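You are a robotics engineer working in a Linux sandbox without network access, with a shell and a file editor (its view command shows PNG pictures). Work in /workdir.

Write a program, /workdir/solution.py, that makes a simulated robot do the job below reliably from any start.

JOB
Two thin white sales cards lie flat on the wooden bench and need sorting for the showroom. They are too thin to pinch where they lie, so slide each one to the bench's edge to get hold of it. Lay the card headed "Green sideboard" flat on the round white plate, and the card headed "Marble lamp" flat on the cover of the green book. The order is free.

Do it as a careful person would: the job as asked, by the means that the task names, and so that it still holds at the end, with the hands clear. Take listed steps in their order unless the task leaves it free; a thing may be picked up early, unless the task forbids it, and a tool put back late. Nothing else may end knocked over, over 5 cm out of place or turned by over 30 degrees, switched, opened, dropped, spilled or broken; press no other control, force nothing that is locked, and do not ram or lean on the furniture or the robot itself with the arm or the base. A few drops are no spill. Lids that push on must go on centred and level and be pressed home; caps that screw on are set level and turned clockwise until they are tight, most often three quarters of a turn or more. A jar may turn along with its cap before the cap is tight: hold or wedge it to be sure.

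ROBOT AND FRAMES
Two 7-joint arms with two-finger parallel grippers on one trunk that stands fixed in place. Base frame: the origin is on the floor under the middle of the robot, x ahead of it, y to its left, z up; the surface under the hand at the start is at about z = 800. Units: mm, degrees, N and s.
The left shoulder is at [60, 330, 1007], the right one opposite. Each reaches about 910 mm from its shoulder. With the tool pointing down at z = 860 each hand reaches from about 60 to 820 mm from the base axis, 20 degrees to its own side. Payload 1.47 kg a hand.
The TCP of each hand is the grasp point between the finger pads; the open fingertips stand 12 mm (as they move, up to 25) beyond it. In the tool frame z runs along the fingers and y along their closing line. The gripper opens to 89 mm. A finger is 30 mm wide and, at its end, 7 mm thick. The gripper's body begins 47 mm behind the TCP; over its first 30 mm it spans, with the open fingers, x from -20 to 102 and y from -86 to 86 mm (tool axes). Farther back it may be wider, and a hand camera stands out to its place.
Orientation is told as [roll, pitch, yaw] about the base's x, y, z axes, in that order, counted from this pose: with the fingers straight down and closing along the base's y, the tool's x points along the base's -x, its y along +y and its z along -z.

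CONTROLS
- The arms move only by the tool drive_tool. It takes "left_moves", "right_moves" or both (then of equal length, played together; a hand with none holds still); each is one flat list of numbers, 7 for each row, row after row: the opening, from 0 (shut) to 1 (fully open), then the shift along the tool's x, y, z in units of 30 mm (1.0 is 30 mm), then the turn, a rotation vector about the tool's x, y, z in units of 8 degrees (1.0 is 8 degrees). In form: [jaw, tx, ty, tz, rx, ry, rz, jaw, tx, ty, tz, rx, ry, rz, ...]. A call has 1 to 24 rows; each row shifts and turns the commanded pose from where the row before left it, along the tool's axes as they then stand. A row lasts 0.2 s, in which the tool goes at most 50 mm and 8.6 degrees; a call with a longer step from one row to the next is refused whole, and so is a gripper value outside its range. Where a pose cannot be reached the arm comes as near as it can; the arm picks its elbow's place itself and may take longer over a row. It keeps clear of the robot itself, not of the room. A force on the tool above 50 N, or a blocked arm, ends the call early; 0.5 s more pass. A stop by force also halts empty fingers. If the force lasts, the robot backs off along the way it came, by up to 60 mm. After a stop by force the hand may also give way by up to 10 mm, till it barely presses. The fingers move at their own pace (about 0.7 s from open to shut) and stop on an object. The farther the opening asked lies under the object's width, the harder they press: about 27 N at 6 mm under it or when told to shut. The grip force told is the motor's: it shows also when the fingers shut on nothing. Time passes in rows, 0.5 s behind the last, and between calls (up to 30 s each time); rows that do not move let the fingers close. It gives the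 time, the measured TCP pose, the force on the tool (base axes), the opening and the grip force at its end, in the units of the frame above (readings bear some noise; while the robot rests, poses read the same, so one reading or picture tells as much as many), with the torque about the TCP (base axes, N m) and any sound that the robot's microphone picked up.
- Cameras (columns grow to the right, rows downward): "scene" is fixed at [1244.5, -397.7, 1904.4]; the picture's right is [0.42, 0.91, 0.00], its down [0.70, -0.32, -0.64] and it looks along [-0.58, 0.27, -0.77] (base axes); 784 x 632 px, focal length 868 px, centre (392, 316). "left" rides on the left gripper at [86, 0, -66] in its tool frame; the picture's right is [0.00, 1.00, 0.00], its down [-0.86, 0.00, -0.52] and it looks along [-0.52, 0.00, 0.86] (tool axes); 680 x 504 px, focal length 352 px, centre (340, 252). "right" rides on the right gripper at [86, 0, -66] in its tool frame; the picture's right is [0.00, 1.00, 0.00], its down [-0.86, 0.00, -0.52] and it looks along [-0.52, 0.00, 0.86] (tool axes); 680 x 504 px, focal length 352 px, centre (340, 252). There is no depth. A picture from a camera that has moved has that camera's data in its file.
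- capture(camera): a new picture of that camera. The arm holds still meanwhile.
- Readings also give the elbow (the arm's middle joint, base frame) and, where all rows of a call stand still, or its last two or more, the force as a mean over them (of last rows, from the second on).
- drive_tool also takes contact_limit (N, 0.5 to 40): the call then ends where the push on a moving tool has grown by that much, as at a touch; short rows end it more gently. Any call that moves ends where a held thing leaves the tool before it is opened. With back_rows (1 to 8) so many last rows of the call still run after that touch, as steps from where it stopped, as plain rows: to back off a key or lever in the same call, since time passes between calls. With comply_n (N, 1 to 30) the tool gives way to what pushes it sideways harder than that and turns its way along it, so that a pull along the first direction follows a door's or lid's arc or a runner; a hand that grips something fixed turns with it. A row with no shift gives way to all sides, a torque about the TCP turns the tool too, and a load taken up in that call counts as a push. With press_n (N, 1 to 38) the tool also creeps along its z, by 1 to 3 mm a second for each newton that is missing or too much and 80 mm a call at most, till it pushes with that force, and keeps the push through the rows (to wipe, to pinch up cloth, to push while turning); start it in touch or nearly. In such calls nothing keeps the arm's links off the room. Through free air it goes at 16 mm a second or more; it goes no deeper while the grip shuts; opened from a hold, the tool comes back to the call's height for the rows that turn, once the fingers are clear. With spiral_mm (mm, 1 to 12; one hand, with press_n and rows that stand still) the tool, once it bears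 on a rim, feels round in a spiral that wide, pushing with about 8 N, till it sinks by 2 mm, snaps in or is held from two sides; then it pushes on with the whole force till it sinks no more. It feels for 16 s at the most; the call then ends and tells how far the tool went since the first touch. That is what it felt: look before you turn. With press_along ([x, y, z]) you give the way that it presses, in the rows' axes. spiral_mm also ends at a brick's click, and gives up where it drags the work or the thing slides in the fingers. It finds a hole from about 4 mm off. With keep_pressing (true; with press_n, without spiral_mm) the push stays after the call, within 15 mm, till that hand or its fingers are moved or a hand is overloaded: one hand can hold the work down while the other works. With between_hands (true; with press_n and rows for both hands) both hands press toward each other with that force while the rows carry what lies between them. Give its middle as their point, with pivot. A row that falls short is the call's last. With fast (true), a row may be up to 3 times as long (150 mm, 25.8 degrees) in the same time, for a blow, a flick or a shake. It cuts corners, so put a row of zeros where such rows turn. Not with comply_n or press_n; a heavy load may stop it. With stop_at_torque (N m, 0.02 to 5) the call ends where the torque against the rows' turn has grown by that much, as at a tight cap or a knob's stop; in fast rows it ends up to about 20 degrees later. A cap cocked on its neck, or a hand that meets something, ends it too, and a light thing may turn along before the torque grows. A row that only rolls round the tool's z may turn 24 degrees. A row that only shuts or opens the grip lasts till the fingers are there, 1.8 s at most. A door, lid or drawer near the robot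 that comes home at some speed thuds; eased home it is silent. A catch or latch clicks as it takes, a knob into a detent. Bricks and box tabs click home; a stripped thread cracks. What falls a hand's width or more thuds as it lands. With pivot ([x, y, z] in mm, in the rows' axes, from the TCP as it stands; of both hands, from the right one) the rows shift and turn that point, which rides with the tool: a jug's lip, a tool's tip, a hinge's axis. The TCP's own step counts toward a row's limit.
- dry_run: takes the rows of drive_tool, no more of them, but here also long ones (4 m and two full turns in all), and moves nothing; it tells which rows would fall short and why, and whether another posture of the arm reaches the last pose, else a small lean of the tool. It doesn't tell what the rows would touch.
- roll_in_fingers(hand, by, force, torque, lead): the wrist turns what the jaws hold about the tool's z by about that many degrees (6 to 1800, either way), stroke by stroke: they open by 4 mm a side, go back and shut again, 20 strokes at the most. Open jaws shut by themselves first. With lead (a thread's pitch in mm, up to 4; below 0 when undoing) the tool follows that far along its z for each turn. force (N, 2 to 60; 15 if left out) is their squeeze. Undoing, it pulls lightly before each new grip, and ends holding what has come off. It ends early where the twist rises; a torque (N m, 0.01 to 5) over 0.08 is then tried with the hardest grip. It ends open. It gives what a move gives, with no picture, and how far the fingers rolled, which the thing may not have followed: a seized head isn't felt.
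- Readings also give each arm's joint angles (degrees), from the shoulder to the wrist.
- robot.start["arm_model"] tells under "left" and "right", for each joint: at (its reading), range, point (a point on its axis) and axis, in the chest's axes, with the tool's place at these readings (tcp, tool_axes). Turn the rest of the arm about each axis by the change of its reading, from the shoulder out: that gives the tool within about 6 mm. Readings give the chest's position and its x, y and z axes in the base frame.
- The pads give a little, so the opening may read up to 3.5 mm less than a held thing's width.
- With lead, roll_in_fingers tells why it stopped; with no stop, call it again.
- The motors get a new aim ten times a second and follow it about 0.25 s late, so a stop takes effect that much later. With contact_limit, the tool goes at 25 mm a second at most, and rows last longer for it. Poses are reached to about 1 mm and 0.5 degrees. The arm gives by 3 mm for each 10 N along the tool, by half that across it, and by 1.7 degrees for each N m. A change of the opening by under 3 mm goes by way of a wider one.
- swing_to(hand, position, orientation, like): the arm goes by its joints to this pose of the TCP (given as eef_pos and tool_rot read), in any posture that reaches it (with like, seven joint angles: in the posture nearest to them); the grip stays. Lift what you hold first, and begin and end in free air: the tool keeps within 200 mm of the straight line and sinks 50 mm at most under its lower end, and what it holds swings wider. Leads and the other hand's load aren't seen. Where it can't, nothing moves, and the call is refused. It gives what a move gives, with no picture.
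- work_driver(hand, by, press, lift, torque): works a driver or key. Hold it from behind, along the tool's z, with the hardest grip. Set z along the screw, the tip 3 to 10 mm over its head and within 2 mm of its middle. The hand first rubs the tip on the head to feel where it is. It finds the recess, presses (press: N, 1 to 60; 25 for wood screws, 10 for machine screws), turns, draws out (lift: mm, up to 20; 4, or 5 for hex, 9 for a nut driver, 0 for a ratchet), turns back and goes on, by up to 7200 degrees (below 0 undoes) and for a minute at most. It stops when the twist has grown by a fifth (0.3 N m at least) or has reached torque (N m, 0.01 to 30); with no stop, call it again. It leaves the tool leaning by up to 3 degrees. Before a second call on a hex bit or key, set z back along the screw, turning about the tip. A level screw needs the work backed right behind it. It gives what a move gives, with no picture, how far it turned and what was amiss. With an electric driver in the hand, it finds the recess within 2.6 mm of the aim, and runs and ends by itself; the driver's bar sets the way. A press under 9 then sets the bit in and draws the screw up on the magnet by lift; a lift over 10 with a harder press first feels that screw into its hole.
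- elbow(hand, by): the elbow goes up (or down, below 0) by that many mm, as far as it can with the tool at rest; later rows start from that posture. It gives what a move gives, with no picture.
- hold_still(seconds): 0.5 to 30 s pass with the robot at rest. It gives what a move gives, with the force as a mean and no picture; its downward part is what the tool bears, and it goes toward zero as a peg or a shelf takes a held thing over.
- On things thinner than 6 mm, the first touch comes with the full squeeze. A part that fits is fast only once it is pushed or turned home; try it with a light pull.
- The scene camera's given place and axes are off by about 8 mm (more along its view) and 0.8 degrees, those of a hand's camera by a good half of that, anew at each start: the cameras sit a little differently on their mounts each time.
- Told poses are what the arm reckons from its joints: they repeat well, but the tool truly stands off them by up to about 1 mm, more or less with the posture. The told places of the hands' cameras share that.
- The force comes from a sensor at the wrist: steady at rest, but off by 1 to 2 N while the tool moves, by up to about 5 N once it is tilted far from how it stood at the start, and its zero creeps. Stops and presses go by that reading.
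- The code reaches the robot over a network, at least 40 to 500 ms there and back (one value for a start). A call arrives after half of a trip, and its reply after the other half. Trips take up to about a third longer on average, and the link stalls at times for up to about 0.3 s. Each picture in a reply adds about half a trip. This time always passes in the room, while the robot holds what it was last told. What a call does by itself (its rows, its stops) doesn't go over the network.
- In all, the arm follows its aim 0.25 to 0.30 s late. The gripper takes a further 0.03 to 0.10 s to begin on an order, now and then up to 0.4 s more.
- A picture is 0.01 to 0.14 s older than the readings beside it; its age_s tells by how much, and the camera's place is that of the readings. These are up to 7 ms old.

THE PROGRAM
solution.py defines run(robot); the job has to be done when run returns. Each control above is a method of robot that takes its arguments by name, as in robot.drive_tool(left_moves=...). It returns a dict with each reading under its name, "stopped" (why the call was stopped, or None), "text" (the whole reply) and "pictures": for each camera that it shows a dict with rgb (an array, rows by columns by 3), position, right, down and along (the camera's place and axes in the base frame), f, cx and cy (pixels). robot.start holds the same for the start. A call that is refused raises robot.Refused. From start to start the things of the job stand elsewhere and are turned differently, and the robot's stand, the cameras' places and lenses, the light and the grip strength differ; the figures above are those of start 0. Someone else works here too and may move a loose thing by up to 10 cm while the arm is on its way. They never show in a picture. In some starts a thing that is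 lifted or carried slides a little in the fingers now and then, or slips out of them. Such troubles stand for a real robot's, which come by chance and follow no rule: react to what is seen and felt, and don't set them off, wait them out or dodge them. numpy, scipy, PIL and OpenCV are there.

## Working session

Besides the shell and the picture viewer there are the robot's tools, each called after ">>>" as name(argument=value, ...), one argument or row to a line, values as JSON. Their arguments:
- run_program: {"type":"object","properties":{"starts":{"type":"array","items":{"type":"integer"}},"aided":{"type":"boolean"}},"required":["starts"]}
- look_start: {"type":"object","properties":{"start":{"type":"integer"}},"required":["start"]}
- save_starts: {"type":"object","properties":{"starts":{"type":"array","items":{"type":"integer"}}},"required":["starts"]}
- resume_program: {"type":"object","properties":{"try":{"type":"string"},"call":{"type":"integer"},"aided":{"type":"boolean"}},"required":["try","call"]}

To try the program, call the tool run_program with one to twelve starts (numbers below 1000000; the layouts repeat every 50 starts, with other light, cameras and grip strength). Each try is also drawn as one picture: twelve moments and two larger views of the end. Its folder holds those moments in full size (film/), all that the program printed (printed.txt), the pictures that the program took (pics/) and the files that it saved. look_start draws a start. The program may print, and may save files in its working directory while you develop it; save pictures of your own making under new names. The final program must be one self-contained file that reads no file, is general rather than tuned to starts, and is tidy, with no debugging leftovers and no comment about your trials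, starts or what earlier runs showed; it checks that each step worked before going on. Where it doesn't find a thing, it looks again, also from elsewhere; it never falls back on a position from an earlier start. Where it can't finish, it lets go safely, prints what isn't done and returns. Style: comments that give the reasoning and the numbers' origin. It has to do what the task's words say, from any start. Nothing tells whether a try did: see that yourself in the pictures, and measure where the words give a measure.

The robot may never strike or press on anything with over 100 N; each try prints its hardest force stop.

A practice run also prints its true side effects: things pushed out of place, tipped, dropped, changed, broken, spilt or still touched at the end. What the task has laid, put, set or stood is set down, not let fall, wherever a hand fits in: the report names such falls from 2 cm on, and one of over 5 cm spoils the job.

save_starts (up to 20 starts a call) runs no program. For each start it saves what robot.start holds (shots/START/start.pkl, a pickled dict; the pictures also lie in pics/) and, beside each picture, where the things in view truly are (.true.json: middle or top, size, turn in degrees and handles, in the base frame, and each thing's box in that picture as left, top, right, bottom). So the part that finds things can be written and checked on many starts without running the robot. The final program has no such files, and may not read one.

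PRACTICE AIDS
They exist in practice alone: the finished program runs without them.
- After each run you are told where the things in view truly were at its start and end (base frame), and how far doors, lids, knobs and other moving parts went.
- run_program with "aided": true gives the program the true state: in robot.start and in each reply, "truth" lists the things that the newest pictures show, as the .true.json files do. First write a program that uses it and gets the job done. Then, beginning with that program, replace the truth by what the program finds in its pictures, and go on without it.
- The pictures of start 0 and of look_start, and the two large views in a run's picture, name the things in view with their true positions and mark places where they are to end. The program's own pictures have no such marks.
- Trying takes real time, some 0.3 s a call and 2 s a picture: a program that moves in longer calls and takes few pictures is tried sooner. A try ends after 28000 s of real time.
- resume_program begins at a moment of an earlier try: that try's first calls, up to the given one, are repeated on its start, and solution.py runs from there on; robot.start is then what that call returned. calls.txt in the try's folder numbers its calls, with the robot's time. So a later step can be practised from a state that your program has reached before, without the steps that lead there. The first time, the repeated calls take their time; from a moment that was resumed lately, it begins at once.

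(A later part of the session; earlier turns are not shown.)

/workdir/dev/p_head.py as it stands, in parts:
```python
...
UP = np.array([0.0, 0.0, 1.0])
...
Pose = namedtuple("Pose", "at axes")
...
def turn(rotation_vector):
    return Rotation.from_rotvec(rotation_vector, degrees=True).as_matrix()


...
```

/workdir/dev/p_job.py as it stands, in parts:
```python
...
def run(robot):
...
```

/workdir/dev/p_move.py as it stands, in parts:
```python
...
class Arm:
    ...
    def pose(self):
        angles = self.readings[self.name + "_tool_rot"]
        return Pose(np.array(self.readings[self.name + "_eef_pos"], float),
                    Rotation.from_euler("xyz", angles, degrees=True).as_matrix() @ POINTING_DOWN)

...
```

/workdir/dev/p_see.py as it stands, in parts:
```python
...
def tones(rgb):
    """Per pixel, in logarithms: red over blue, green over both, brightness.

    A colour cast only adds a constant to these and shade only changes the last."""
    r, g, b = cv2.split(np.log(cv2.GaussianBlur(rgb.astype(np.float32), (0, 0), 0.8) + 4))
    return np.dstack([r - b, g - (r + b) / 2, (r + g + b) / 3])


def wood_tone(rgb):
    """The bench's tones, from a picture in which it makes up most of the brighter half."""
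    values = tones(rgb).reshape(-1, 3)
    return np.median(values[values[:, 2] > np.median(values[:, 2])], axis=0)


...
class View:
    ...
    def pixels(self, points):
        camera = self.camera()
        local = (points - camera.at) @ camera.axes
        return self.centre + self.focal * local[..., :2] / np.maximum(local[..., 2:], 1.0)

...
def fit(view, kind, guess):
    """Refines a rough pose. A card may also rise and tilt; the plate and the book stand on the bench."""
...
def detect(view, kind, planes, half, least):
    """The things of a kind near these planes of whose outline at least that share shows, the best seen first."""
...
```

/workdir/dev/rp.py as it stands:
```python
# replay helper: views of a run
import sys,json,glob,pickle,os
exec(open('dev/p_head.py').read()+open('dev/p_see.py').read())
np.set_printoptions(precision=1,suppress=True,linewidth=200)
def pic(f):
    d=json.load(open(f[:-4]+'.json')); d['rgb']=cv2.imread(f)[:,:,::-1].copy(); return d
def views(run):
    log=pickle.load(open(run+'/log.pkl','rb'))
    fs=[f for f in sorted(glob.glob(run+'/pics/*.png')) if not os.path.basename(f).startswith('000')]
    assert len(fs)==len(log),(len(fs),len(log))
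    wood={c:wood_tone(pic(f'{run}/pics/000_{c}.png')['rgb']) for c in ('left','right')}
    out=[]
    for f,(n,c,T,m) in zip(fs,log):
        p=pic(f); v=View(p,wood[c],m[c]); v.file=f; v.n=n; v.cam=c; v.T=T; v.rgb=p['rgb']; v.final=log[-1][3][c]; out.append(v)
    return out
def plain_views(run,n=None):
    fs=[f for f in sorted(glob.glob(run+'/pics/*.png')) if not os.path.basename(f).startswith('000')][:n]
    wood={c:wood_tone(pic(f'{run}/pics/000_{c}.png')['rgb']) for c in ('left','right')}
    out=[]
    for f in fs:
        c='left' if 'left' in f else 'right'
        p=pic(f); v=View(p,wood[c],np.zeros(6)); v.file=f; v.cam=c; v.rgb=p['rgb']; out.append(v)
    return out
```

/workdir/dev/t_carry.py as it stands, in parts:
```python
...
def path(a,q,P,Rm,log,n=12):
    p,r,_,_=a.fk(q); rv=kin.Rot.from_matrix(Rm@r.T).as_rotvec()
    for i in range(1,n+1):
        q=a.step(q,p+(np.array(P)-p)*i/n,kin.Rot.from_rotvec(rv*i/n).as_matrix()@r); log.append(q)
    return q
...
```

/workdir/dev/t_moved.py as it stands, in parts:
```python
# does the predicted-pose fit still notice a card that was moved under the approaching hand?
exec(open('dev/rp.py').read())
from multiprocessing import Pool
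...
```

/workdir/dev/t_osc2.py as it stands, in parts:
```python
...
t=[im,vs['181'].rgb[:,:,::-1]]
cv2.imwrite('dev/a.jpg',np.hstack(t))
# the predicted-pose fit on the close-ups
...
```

>>> run_program(
  starts=[228,239,326,341,404,409,416,418,521,525,630,638],
)

```text
start 228: the program ran to its end; ended at 298 s after 177 calls; force stops 0; side effects: none; picture: runs/053_start228/film.png
truly, at the start (base frame, mm): sideboard sales card middle [469.0, 262.0, 800.0], turned -101.0 degrees; side plate middle [794.0, 144.0, 810.0], turned -151.0 degrees; lamp sales card middle [519.0, -119.0, 800.0], turned 142.0 degrees; dark linen book middle [736.0, -121.0, 814.0], turned 164.0 degrees
truly, at the end (base frame, mm): sideboard sales card middle [793.0, 143.0, 809.0], turned -77.0 degrees; side plate middle [794.0, 144.0, 810.0], turned -151.0 degrees; lamp sales card middle [734.0, -121.0, 828.0], turned 138.0 degrees; dark linen book middle [736.0, -121.0, 814.0], turned 164.0 degrees; kitchen scale tare button middle [679.0, -465.0, 819.0], slid to -0.0 (shut 0.0, open 2.0)
truly, parts that move: kitchen scale tare button slides from 0 (shut) to 2 (open) mm: -0 at the start, -0 to -0 on the way, -0 at the end; left cabinet door turns from 0 (shut) to 100 (open) degrees: 0 at the start, 0 to 0 on the way, 0 at the end; ink pad lid turns from 0 (shut) to 175 (open) degrees: -0 at the start, -0 to -0 on the way, -0 at the end; right cabinet door turns from 0 (shut) to 100 (open) degrees: 0 at the start, 0 to 0 on the way, 0 at the end
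"Green sideboard" lies on the plate.
"Marble lamp" lies on the book.

start 239: the program ran to its end; ended at 348 s after 174 calls; force stops 0; side effects: none; picture: runs/053_start239/film.png
truly, at the start (base frame, mm): sideboard sales card middle [417.0, 38.0, 800.0], turned 81.0 degrees; side plate middle [808.0, 148.0, 810.0], turned 87.0 degrees; lamp sales card middle [442.0, -248.0, 800.0], turned 95.0 degrees; dark linen book middle [702.0, -138.0, 814.0], turned 38.0 degrees
truly, at the end (base frame, mm): sideboard sales card middle [806.0, 146.0, 811.0], turned 104.0 degrees; side plate middle [808.0, 148.0, 810.0], turned 87.0 degrees; lamp sales card middle [704.0, -141.0, 828.0], turned 48.0 degrees; dark linen book middle [702.0, -138.0, 814.0], turned 38.0 degrees
truly, parts that move: left cabinet door turns from 0 (shut) to 100 (open) degrees: 0 at the start, 0 to 0 on the way, 0 at the end; ink pad lid turns from 0 (shut) to 175 (open) degrees: -0 at the start, -0 to -0 on the way, -0 at the end; right cabinet door turns from 0 (shut) to 100 (open) degrees: 0 at the start, 0 to 0 on the way, 0 at the end; kitchen scale tare button slides from 0 (shut) to 2 (open) mm: -0 at the start, -0 to -0 on the way, -0 at the end
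"Green sideboard" lies on the plate.
"Marble lamp" lies on the book.

start 326: the program ran to its end; ended at 356 s after 200 calls; force stops 0; side effects: none; picture: runs/053_start326/film.png
truly, at the start (base frame, mm): sideboard sales card middle [422.0, 181.0, 800.0], turned -178.0 degrees; side plate middle [700.0, 105.0, 810.0], turned -91.0 degrees; lamp sales card middle [484.0, -321.0, 800.0], turned 11.0 degrees; dark linen book middle [727.0, -170.0, 814.0], turned 115.0 degrees
truly, at the end (base frame, mm): sideboard sales card middle [698.0, 105.0, 809.0], turned -163.0 degrees; side plate middle [699.0, 104.0, 810.0], turned -91.0 degrees; lamp sales card middle [731.0, -170.0, 828.0], turned -36.0 degrees; dark linen book middle [727.0, -170.0, 814.0], turned 115.0 degrees
truly, parts that move: ink pad lid turns from 0 (shut) to 175 (open) degrees: -0 at the start, -0 to -0 on the way, -0 at the end; left cabinet door turns from 0 (shut) to 100 (open) degrees: 0 at the start, 0 to 0 on the way, 0 at the end; right cabinet door turns from 0 (shut) to 100 (open) degrees: 0 at the start, 0 to 0 on the way, 0 at the end; kitchen scale tare button slides from 0 (shut) to 2 (open) mm: -0 at the start, -0 to -0 on the way, -0 at the end
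Looking again: "Green sideboard" is not under the fingertips
"Green sideboard" lies on the plate.
"Marble lamp" lies on the book.

start 341: the program ran to its end; ended at 392 s after 194 calls; force stops 0; side effects: none; picture: runs/053_start341/film.png
truly, at the start (base frame, mm): sideboard sales card middle [471.0, -15.0, 800.0], turned -155.0 degrees; side plate middle [742.0, 356.0, 810.0], turned 109.0 degrees; lamp sales card middle [487.0, -262.0, 800.0], turned 89.0 degrees; dark linen book middle [781.0, -40.0, 814.0], turned -15.0 degrees; kitchen scale tare button middle [679.0, -465.0, 819.0], slid to -0.0 (shut 0.0, open 2.0)
truly, at the end (base frame, mm): sideboard sales card middle [741.0, 357.0, 809.0], turned -119.0 degrees; side plate middle [742.0, 356.0, 810.0], turned 109.0 degrees; lamp sales card middle [786.0, -43.0, 828.0], turned 77.0 degrees; dark linen book middle [781.0, -40.0, 814.0], turned -15.0 degrees
truly, parts that move: kitchen scale tare button slides from 0 (shut) to 2 (open) mm: -0 at the start, -0 to -0 on the way, -0 at the end; left cabinet door turns from 0 (shut) to 100 (open) degrees: 0 at the start, 0 to 0 on the way, 0 at the end; ink pad lid turns from 0 (shut) to 175 (open) degrees: -0 at the start, -0 to -0 on the way, -0 at the end; right cabinet door turns from 0 (shut) to 100 (open) degrees: 0 at the start, 0 to 0 on the way, 0 at the end; furniture polish spray trigger turns from 0 (shut) to 20 (open) degrees: -0 at the start, -0 to -0 on the way, -0 at the end
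"Green sideboard" lies on the plate.
"Marble lamp" lies on the book.

start 404: the program ran to its end; ended at 311 s after 190 calls; force stops 0; side effects: none; picture: runs/053_start404/film.png
truly, at the start (base frame, mm): sideboard sales card middle [368.0, 138.0, 800.0], turned 139.0 degrees; side plate middle [644.0, 169.0, 810.0], turned -126.0 degrees; lamp sales card middle [384.0, -127.0, 800.0], turned -101.0 degrees; dark linen book middle [583.0, -104.0, 814.0], turned -21.0 degrees; right cabinet door middle [806.0, -115.0, 1000.0], turned to 0.0 degrees (shut 0.0, open 100.0); kitchen scale tare button middle [579.0, -465.0, 819.0], slid to -0.0 (shut 0.0, open 2.0); kitchen scale middle [665.0, -410.0, 809.0], turned -90.0 degrees
truly, at the end (base frame, mm): sideboard sales card middle [643.0, 169.0, 811.0], turned 161.0 degrees; side plate middle [644.0, 169.0, 810.0], turned -126.0 degrees; lamp sales card middle [582.0, -106.0, 828.0], turned -109.0 degrees; dark linen book middle [583.0, -104.0, 814.0], turned -21.0 degrees; kitchen scale tare button middle [579.0, -465.0, 819.0], slid to -0.0 (shut 0.0, open 2.0); glass candle holder middle [610.0, -590.0, 865.0], turned -90.0 degrees; kitchen scale middle [665.0, -410.0, 809.0], turned -90.0 degrees
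truly, parts that move: right cabinet door turns from 0 (shut) to 100 (open) degrees: 0 at the start, 0 to 0 on the way, 0 at the end; kitchen scale tare button slides from 0 (shut) to 2 (open) mm: -0 at the start, -0 to -0 on the way, -0 at the end; left cabinet door turns from 0 (shut) to 100 (open) degrees: 0 at the start, 0 to 0 on the way, 0 at the end; ink pad lid turns from 0 (shut) to 175 (open) degrees: -0 at the start, -0 to -0 on the way, -0 at the end
Looking again: "Green sideboard" is not under the fingertips
"Green sideboard" lies on the plate.
"Marble lamp" lies on the book.

start 409: the program ran to its end; ended at 352 s after 193 calls; force stops 0; side effects: none; picture: runs/053_start409/film.png
truly, at the start (base frame, mm): sideboard sales card middle [333.0, 215.0, 800.0], turned 108.0 degrees; side plate middle [559.0, 288.0, 810.0], turned -95.0 degrees; lamp sales card middle [407.0, -122.0, 800.0], turned -91.0 degrees; dark linen book middle [618.0, -38.0, 814.0], turned -77.0 degrees; right cabinet door middle [806.0, -165.0, 1000.0], turned to 0.0 degrees (shut 0.0, open 100.0)
truly, at the end (base frame, mm): sideboard sales card middle [557.0, 287.0, 809.0], turned 135.0 degrees; side plate middle [559.0, 288.0, 810.0], turned -95.0 degrees; lamp sales card middle [621.0, -38.0, 828.0], turned -83.0 degrees; dark linen book middle [618.0, -38.0, 814.0], turned -77.0 degrees; kitchen scale tare button middle [579.0, -515.0, 819.0], slid to -0.0 (shut 0.0, open 2.0); kitchen scale middle [665.0, -460.0, 809.0], turned -90.0 degrees
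truly, parts that move: right cabinet door turns from 0 (shut) to 100 (open) degrees: 0 at the start, 0 to 0 on the way, 0 at the end; ink pad lid turns from 0 (shut) to 175 (open) degrees: -0 at the start, -0 to -0 on the way, -0 at the end; left cabinet door turns from 0 (shut) to 100 (open) degrees: 0 at the start, 0 to 0 on the way, 0 at the end; kitchen scale tare button slides from 0 (shut) to 2 (open) mm: -0 at the start, -0 to -0 on the way, -0 at the end
Looking again: "Marble lamp" is not under the fingertips
"Green sideboard" lies on the plate.
"Marble lamp" lies on the book.

start 416: the program ran to its end; ended at 428 s after 299 calls; force stops 0; side effects: none; picture: runs/053_start416/film.png
truly, at the start (base frame, mm): sideboard sales card middle [397.0, 174.0, 800.0], turned 122.0 degrees; side plate middle [716.0, 196.0, 810.0], turned 113.0 degrees; lamp sales card middle [355.0, -160.0, 800.0], turned 87.0 degrees; dark linen book middle [571.0, -76.0, 814.0], turned 165.0 degrees
truly, at the end (base frame, mm): sideboard sales card middle [397.0, 174.0, 800.0], turned 122.0 degrees; side plate middle [716.0, 196.0, 810.0], turned 113.0 degrees; lamp sales card middle [355.0, -160.0, 800.0], turned 87.0 degrees; dark linen book middle [571.0, -76.0, 814.0], turned 165.0 degrees; kitchen scale tare button middle [629.0, -465.0, 819.0], slid to -0.0 (shut 0.0, open 2.0)
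truly, parts that move: kitchen scale tare button slides from 0 (shut) to 2 (open) mm: -0 at the start, -0 to -0 on the way, -0 at the end; left cabinet door turns from 0 (shut) to 100 (open) degrees: 0 at the start, 0 to 0 on the way, 0 at the end; ink pad lid turns from 0 (shut) to 175 (open) degrees: -0 at the start, -0 to -0 on the way, -0 at the end; right cabinet door turns from 0 (shut) to 100 (open) degrees: 0 at the start, 0 to 0 on the way, 0 at the end
Looking again: a card is no longer where it was
Looking again: a card is no longer where it was
Looking again: a card is no longer where it was
Looking again: a card is no longer where it was
Looking again: a card is no longer where it was
Looking again: a card is no longer where it was
Looking again: a card is no longer where it was
Looking again: a card is no longer where it was
Looking again: a card is no longer where it was
Looking again: a card is no longer where it was
Looking again: a card is no longer where it was
Looking again: a card is no longer where it was
NOT DONE: "Green sideboard" was not seen lying flat on the plate.
NOT DONE: "Marble lamp" was not seen lying flat on the book.

start 418: the program ran to its end; ended at 348 s after 199 calls; force stops 0; side effects: none; picture: runs/053_start418/film.png
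truly, at the start (base frame, mm): sideboard sales card middle [460.0, 153.0, 800.0], turned -143.0 degrees; side plate middle [691.0, 88.0, 810.0], turned 19.0 degrees; lamp sales card middle [321.0, -186.0, 800.0], turned -136.0 degrees; dark linen book middle [571.0, -227.0, 814.0], turned -53.0 degrees; kitchen scale tare button middle [579.0, -515.0, 819.0], slid to -0.0 (shut 0.0, open 2.0); right cabinet door middle [806.0, -165.0, 1000.0], turned to 0.0 degrees (shut 0.0, open 100.0); kitchen scale middle [665.0, -460.0, 809.0], turned -90.0 degrees
truly, at the end (base frame, mm): sideboard sales card middle [690.0, 88.0, 810.0], turned -129.0 degrees; side plate middle [691.0, 88.0, 810.0], turned 19.0 degrees; lamp sales card middle [573.0, -226.0, 828.0], turned -137.0 degrees; dark linen book middle [571.0, -227.0, 814.0], turned -53.0 degrees; kitchen scale tare button middle [579.0, -515.0, 819.0], slid to -0.0 (shut 0.0, open 2.0); kitchen scale middle [665.0, -460.0, 809.0], turned -90.0 degrees
truly, parts that move: kitchen scale tare button slides from 0 (shut) to 2 (open) mm: -0 at the start, -0 to -0 on the way, -0 at the end; right cabinet door turns from 0 (shut) to 100 (open) degrees: 0 at the start, 0 to 0 on the way, 0 at the end; left cabinet door turns from 0 (shut) to 100 (open) degrees: 0 at the start, 0 to 0 on the way, 0 at the end; ink pad lid turns from 0 (shut) to 175 (open) degrees: -0 at the start, -0 to -0 on the way, -0 at the end
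"Green sideboard" lies on the plate.
"Marble lamp" lies on the book.

start 521: the program ran to its end; ended at 323 s after 183 calls; force stops 0; side effects: none; picture: runs/053_start521/film.png
truly, at the start (base frame, mm): sideboard sales card middle [445.0, 306.0, 800.0], turned 57.0 degrees; side plate middle [721.0, 186.0, 810.0], turned 35.0 degrees; lamp sales card middle [490.0, -230.0, 800.0], turned -88.0 degrees; dark linen book middle [731.0, -156.0, 814.0], turned -89.0 degrees
truly, at the end (base frame, mm): sideboard sales card middle [725.0, 181.0, 809.0], turned 85.0 degrees; side plate middle [721.0, 186.0, 810.0], turned 35.0 degrees; lamp sales card middle [733.0, -156.0, 828.0], turned -98.0 degrees; dark linen book middle [731.0, -156.0, 814.0], turned -89.0 degrees; kitchen scale tare button middle [679.0, -465.0, 819.0], slid to -0.0 (shut 0.0, open 2.0)
truly, parts that move: kitchen scale tare button slides from 0 (shut) to 2 (open) mm: -0 at the start, -0 to -0 on the way, -0 at the end; left cabinet door turns from 0 (shut) to 100 (open) degrees: 0 at the start, 0 to 0 on the way, 0 at the end; ink pad lid turns from 0 (shut) to 175 (open) degrees: -0 at the start, -0 to -0 on the way, -0 at the end; right cabinet door turns from 0 (shut) to 100 (open) degrees: 0 at the start, 0 to 0 on the way, 0 at the end
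"Green sideboard" lies on the plate.
"Marble lamp" lies on the book.

start 525: the program ran to its end; ended at 305 s after 171 calls; force stops 0; side effects: none; picture: runs/053_start525/film.png
truly, at the start (base frame, mm): sideboard sales card middle [440.0, 152.0, 800.0], turned -54.0 degrees; side plate middle [718.0, 252.0, 810.0], turned 93.0 degrees; lamp sales card middle [348.0, -29.0, 800.0], turned -95.0 degrees; dark linen book middle [537.0, -40.0, 814.0], turned 175.0 degrees; right cabinet door middle [806.0, -115.0, 1000.0], turned to 0.0 degrees (shut 0.0, open 100.0); left cabinet door middle [806.0, 115.0, 1000.0], turned to 0.0 degrees (shut 0.0, open 100.0); kitchen scale middle [665.0, -410.0, 809.0], turned -90.0 degrees; kitchen scale tare button middle [579.0, -465.0, 819.0], slid to -0.0 (shut 0.0, open 2.0)
truly, at the end (base frame, mm): sideboard sales card middle [715.0, 248.0, 809.0], turned -27.0 degrees; side plate middle [718.0, 252.0, 810.0], turned 93.0 degrees; lamp sales card middle [538.0, -43.0, 828.0], turned -93.0 degrees; dark linen book middle [537.0, -40.0, 814.0], turned 175.0 degrees; kitchen scale tare button middle [579.0, -465.0, 819.0], slid to -0.0 (shut 0.0, open 2.0); glass candle holder middle [610.0, -590.0, 865.0], turned -90.0 degrees; kitchen scale middle [665.0, -410.0, 809.0], turned -90.0 degrees
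truly, parts that move: right cabinet door turns from 0 (shut) to 100 (open) degrees: 0 at the start, 0 to 0 on the way, 0 at the end; left cabinet door turns from 0 (shut) to 100 (open) degrees: 0 at the start, 0 to 0 on the way, 0 at the end; kitchen scale tare button slides from 0 (shut) to 2 (open) mm: -0 at the start, -0 to -0 on the way, -0 at the end; ink pad lid turns from 0 (shut) to 175 (open) degrees: -0 at the start, -0 to -0 on the way, -0 at the end
"Green sideboard" lies on the plate.
"Marble lamp" lies on the book.

start 630: the program ran to its end; ended at 340 s after 185 calls; force stops 0; side effects: none; picture: runs/053_start630/film.png
truly, at the start (base frame, mm): sideboard sales card middle [321.0, 15.0, 800.0], turned -91.0 degrees; side plate middle [575.0, 57.0, 810.0], turned -52.0 degrees; lamp sales card middle [319.0, -148.0, 800.0], turned -57.0 degrees; dark linen book middle [530.0, -201.0, 814.0], turned -16.0 degrees; right cabinet door middle [806.0, -165.0, 1000.0], turned to 0.0 degrees (shut 0.0, open 100.0); kitchen scale middle [665.0, -460.0, 809.0], turned -90.0 degrees; kitchen scale tare button middle [579.0, -515.0, 819.0], slid to -0.0 (shut 0.0, open 2.0); left cabinet door middle [806.0, 65.0, 1000.0], turned to 0.0 degrees (shut 0.0, open 100.0); ink pad lid middle [748.0, 320.0, 814.0], turned to -0.0 degrees (shut 0.0, open 175.0); ink pad middle [749.0, 320.0, 806.0], turned -90.0 degrees; short brass candlestick middle [960.0, -410.0, 865.0], turned -90.0 degrees
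truly, at the end (base frame, mm): sideboard sales card middle [574.0, 57.0, 809.0], turned -83.0 degrees; side plate middle [575.0, 57.0, 810.0], turned -52.0 degrees; lamp sales card middle [531.0, -201.0, 828.0], turned -105.0 degrees; dark linen book middle [530.0, -201.0, 814.0], turned -16.0 degrees; kitchen scale tare button middle [579.0, -515.0, 819.0], slid to -0.0 (shut 0.0, open 2.0); kitchen scale middle [665.0, -460.0, 809.0], turned -90.0 degrees
truly, parts that move: right cabinet door turns from 0 (shut) to 100 (open) degrees: 0 at the start, 0 to 0 on the way, 0 at the end; kitchen scale tare button slides from 0 (shut) to 2 (open) mm: -0 at the start, -0 to -0 on the way, -0 at the end; left cabinet door turns from 0 (shut) to 100 (open) degrees: 0 at the start, 0 to 0 on the way, 0 at the end; ink pad lid turns from 0 (shut) to 175 (open) degrees: -0 at the start, -0 to -0 on the way, -0 at the end
"Green sideboard" lies on the plate.
"Marble lamp" lies on the book.

start 638: the program ran to its end; ended at 364 s after 197 calls; force stops 0; side effects: none; picture: runs/053_start638/film.png
truly, at the start (base frame, mm): sideboard sales card middle [383.0, 190.0, 800.0], turned 41.0 degrees; side plate middle [636.0, 126.0, 810.0], turned 52.0 degrees; lamp sales card middle [410.0, -15.0, 800.0], turned -53.0 degrees; dark linen book middle [531.0, -196.0, 814.0], turned 162.0 degrees; kitchen scale tare button middle [579.0, -465.0, 819.0], slid to -0.0 (shut 0.0, open 2.0); right cabinet door middle [806.0, -115.0, 1000.0], turned to 0.0 degrees (shut 0.0, open 100.0); left cabinet door middle [806.0, 115.0, 1000.0], turned to 0.0 degrees (shut 0.0, open 100.0); kitchen scale middle [665.0, -410.0, 809.0], turned -90.0 degrees
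truly, at the end (base frame, mm): sideboard sales card middle [634.0, 124.0, 809.0], turned 57.0 degrees; side plate middle [636.0, 126.0, 810.0], turned 52.0 degrees; lamp sales card middle [532.0, -197.0, 828.0], turned -64.0 degrees; dark linen book middle [531.0, -196.0, 814.0], turned 162.0 degrees; kitchen scale tare button middle [579.0, -465.0, 819.0], slid to -0.0 (shut 0.0, open 2.0); glass candle holder middle [610.0, -590.0, 865.0], turned -90.0 degrees; kitchen scale middle [665.0, -410.0, 809.0], turned -90.0 degrees
truly, parts that move: kitchen scale tare button slides from 0 (shut) to 2 (open) mm: -0 at the start, -0 to -0 on the way, -0 at the end; right cabinet door turns from 0 (shut) to 100 (open) degrees: 0 at the start, 0 to 0 on the way, 0 at the end; left cabinet door turns from 0 (shut) to 100 (open) degrees: 0 at the start, 0 to 0 on the way, 0 at the end; ink pad lid turns from 0 (shut) to 175 (open) degrees: -0 at the start, -0 to -0 on the way, -0 at the end
"Green sideboard" lies on the plate.
"Marble lamp" lies on the book.
```

```bash
cd /workdir; python3 - <<'E'
exec(open('dev/rp.py').read())
vs=plain_views('runs/053_start416',14); t=[]
for v in vs:
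    out=[]
    for xy in ((397,174),(355,-160)):
        px=v.pixels(np.array([*xy,800.]))
        if 0<px[0]<680 and 0<px[1]<504:
            out+=[(f.pose.at,round(float(f.seen),2)) for f in detect(v,'card',[Pose(np.array([*xy,z]),np.eye(3)) for z in (790.,810.)],(110,110),0.3)]
    print(v.file[-13:],v.told.at,out)
    im=v.rgb[:,:,::-1].copy(); cv2.putText(im,v.file[-13:],(5,22),0,0.8,(255,255,255),2)
    if v.told.at[2]<1010 or abs(v.told.at[2]-1130)<4: t.append(im)
t=t[:4]
while len(t)<4: t.append(np.zeros_like(t[0]))
cv2.imwrite('dev/a.jpg',np.vstack([np.hstack(t[:2]),np.hstack(t[2:])]))
E
```

```text
/009_left.png [ 379.2  150.1 1141.6] [(array([397.8, 178.4, 807. ]), 1.0), (array([425.5, 134.2, 809. ]), 0.4), (array([ 358.9, -151.3,  806.5]), 0.65)]
014_right.png [ 320.7 -151.  1040.4] [(array([ 358.5, -160.9,  811.8]), 1.0), (array([ 355.9, -211. ,  813.1]), 0.42)]
018_right.png [ 380.6 -149.2 1141.2] [(array([ 363.4, -147.3,  766.2]), 0.46)]
/023_left.png [ 618.6  230.7 1141.1] []
028_right.png [ 620.9 -129.3 1138.8] []
/033_left.png [ 360.7  194.4 1130. ] [(array([399.6, 177.3, 807.7]), 1.0)]
/036_left.png [494.6 206.5 999.7] [(array([399.8, 178.4, 803.9]), 0.95)]
/040_left.png [ 440.7   88.3 1000.5] [(array([401.4, 172.1, 805.3]), 1.0)]
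045_right.png [ 325.5 -179.1 1130. ] [(array([ 359. , -158.2,  812.5]), 1.0)]
048_right.png [ 394.3  -67.  1001. ] [(array([ 359.3, -151.3,  808.8]), 0.88)]
052_right.png [ 457.2 -179.2 1000.4] [(array([ 364.7, -162.3,  807.3]), 0.6)]
/056_left.png [ 357.8  178.5 1120.4] [(array([398. , 178.1, 806.9]), 1.0)]
061_right.png [ 318.8 -161.1 1120.3] [(array([ 359.3, -160.6,  812.2]), 0.99)]
065_right.png [ 536.7  -77.5 1120.4] [(array([ 353.1, -167.9,  791.5]), 0.34)]
```

View /workdir/dev/a.jpg

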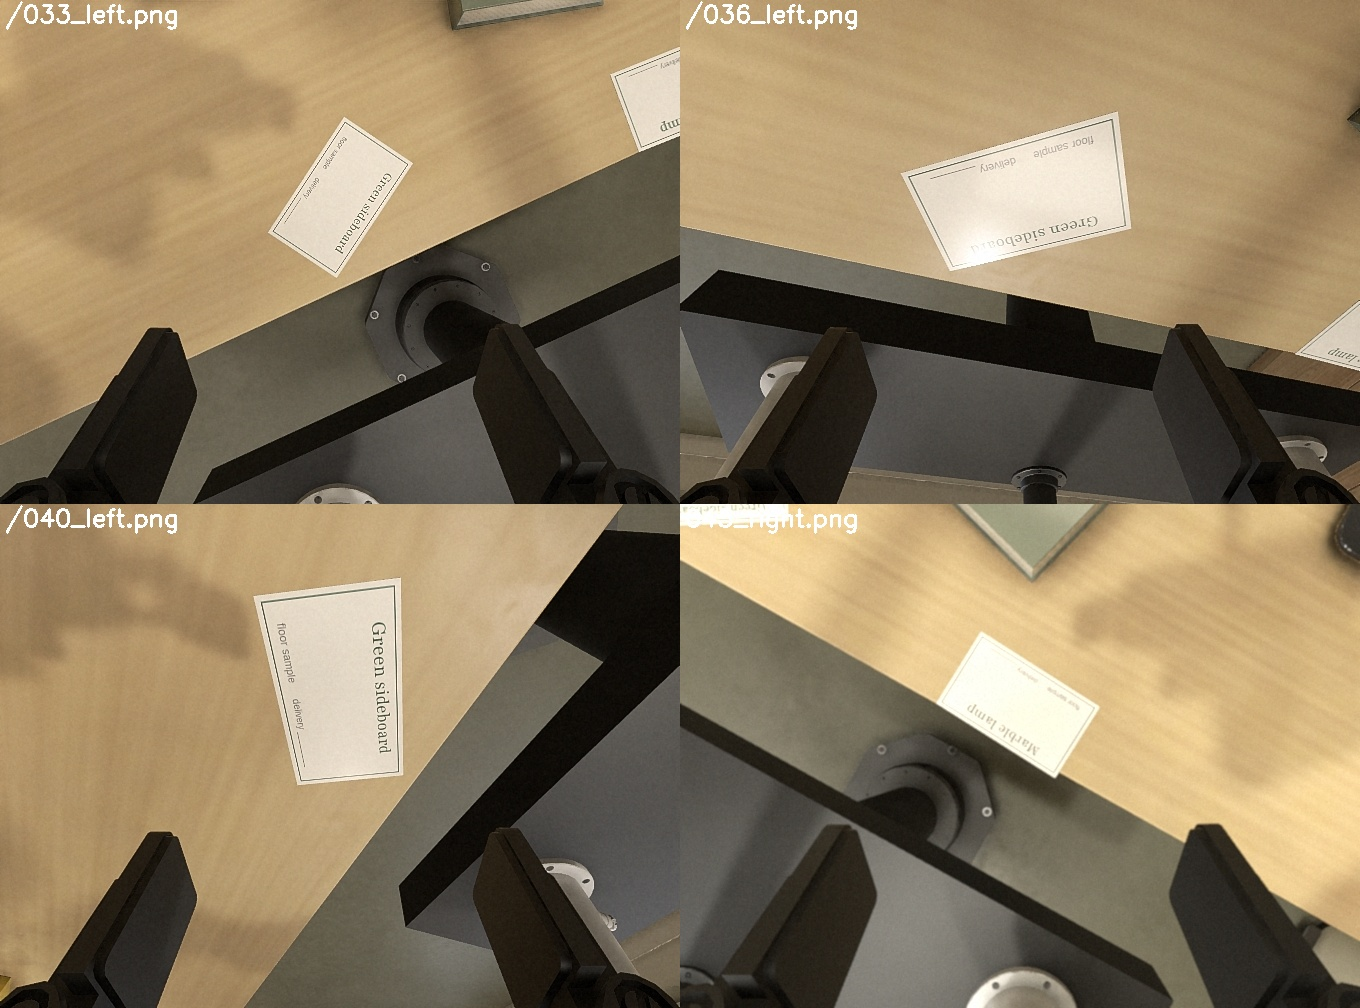

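```bash
cd /workdir; python3 - <<'E'
exec(open('dev/rp.py').read())
vs={os.path.basename(v.file)[:3]:v for v in plain_views('runs/053_start416',14)}; t=[]
for k in ('018','048','052'):
    v=vs[k]; f=fit(v,'card',Pose(np.array([360,-158,809.]),turn(UP*87)))
    im=v.rgb[:,:,::-1].copy()
    w=cv2.cvtColor((v.white*255).astype(np.uint8),cv2.COLOR_GRAY2BGR)
    for p in f.pixels: cv2.circle(w,(int(p[0]),int(p[1])),1,(0,0,255),-1)
    px=v.pixels(f.pose.at).astype(int); print(k,f.pose.at,f.seen,v.rgb[px[1],px[0]], tones(v.rgb)[px[1],px[0]]-wood_tone(pic('runs/053_start416/pics/000_right.png')['rgb']))
    t.append(np.hstack([im,w]))
cv2.imwrite('dev/a.jpg',np.vstack(t))
E
```

```text
018 [ 360.7 -161.4  814.1] 0.48314606741573035 [255 254 254] [-0.5 -0.1  0.3]
048 [ 359.  -157.9  808.9] 0.5449438202247191 [253 253 234] [-0.4 -0.1  0.3]
052 [ 367.1 -158.9  817.4] 0.4943820224719101 [254 255 255] [-0.5 -0.1  0.3]
```

View /workdir/dev/a.jpg

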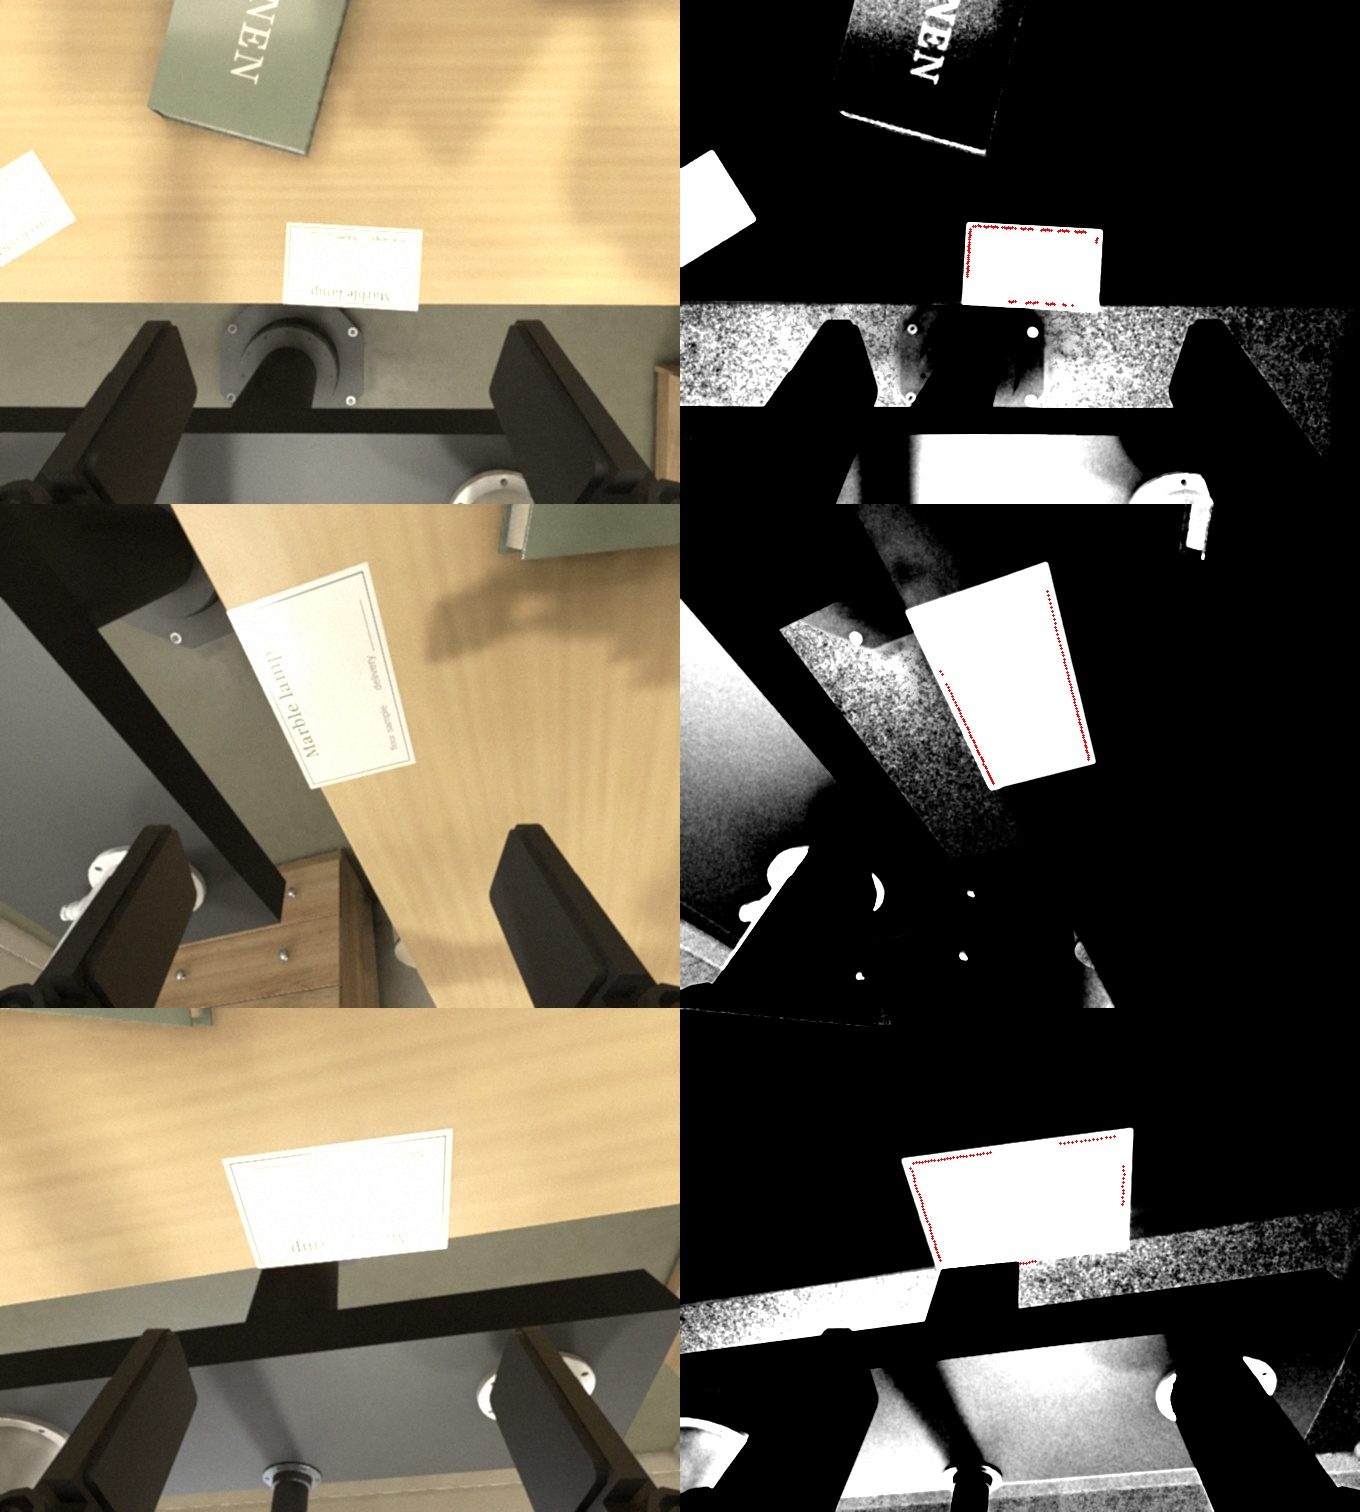

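```bash
cd /workdir; cat > dev/t_burn.py <<'E'
import glob,cv2,numpy as np,os
from multiprocessing import Pool
cv2.setNumThreads(1)
def one(run):
    out=[]
    for cam in ('left','right'):
        fs=sorted(glob.glob(f'{run}/pics/*_{cam}.png'))
        if len(fs)<8: continue
        b=[];m=[]
        for f in fs[:40]:
            im=cv2.imread(f); g=im.mean(axis=2); b.append((g>248).sum()); m.append(g.mean())
        out.append((run[5:],cam,m[0],np.mean(m),np.std(m),np.median(b),np.percentile(b,90),(np.array(b)>3000).mean()))
    return out
runs={}
for r in sorted(glob.glob('runs/0*')): 
    if len(glob.glob(r+'/pics/*.png'))>20: runs[r.split('start')[1]]=r
with Pool(2) as p: R=sum(p.map(one,list(runs.values())),[])
print(len(R))
for r in sorted(R,key=lambda r:-r[3])[:14]+sorted(R,key=lambda r:r[3])[:4]: print(r[0],r[1],np.round(r[2:],2).tolist())
E
time python3 dev/t_burn.py
```

```text
165
053_start416 right [143.49, 137.91, 10.76, 13171.0, 23642.5, 0.9]
026_start68 right [155.91, 136.52, 8.61, 1993.0, 11202.6, 0.39]
048_start24 right [129.44, 131.58, 11.44, 5.0, 3957.6, 0.15]
019_start14 left [110.1, 131.49, 11.74, 0.0, 234.7, 0.0]
050_start35 right [135.88, 130.82, 9.87, 716.0, 5633.4, 0.26]
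021_start3 left [121.74, 128.8, 10.99, 0.0, 1558.0, 0.08]
031_start55 right [127.38, 127.72, 8.45, 69.0, 1774.0, 0.1]
026_start66 left [121.48, 127.4, 9.69, 5.0, 890.2, 0.0]
053_start525 left [122.99, 127.2, 9.51, 62.0, 707.2, 0.05]
048_start27 right [121.85, 126.3, 11.8, 6.0, 2647.3, 0.08]
010_start1 right [134.72, 125.99, 7.98, 123.0, 5098.0, 0.17]
016_start5 right [123.4, 125.81, 8.01, 125.0, 2169.1, 0.0]
040_start63 right [127.08, 125.72, 5.45, 0.0, 1389.3, 0.11]
031_start59 right [119.72, 125.22, 7.46, 18.0, 999.7, 0.0]
048_start20 left [79.19, 78.39, 6.98, 0.0, 0.0, 0.0]
031_start51 left [91.48, 83.54, 8.13, 0.0, 0.0, 0.0]
026_start115 right [104.32, 92.16, 7.45, 0.0, 1.0, 0.0]
048_start28 right [91.73, 93.77, 4.88, 0.0, 0.0, 0.0]
real	0m38.766s
user	1m3.482s
sys	0m2.265s
```

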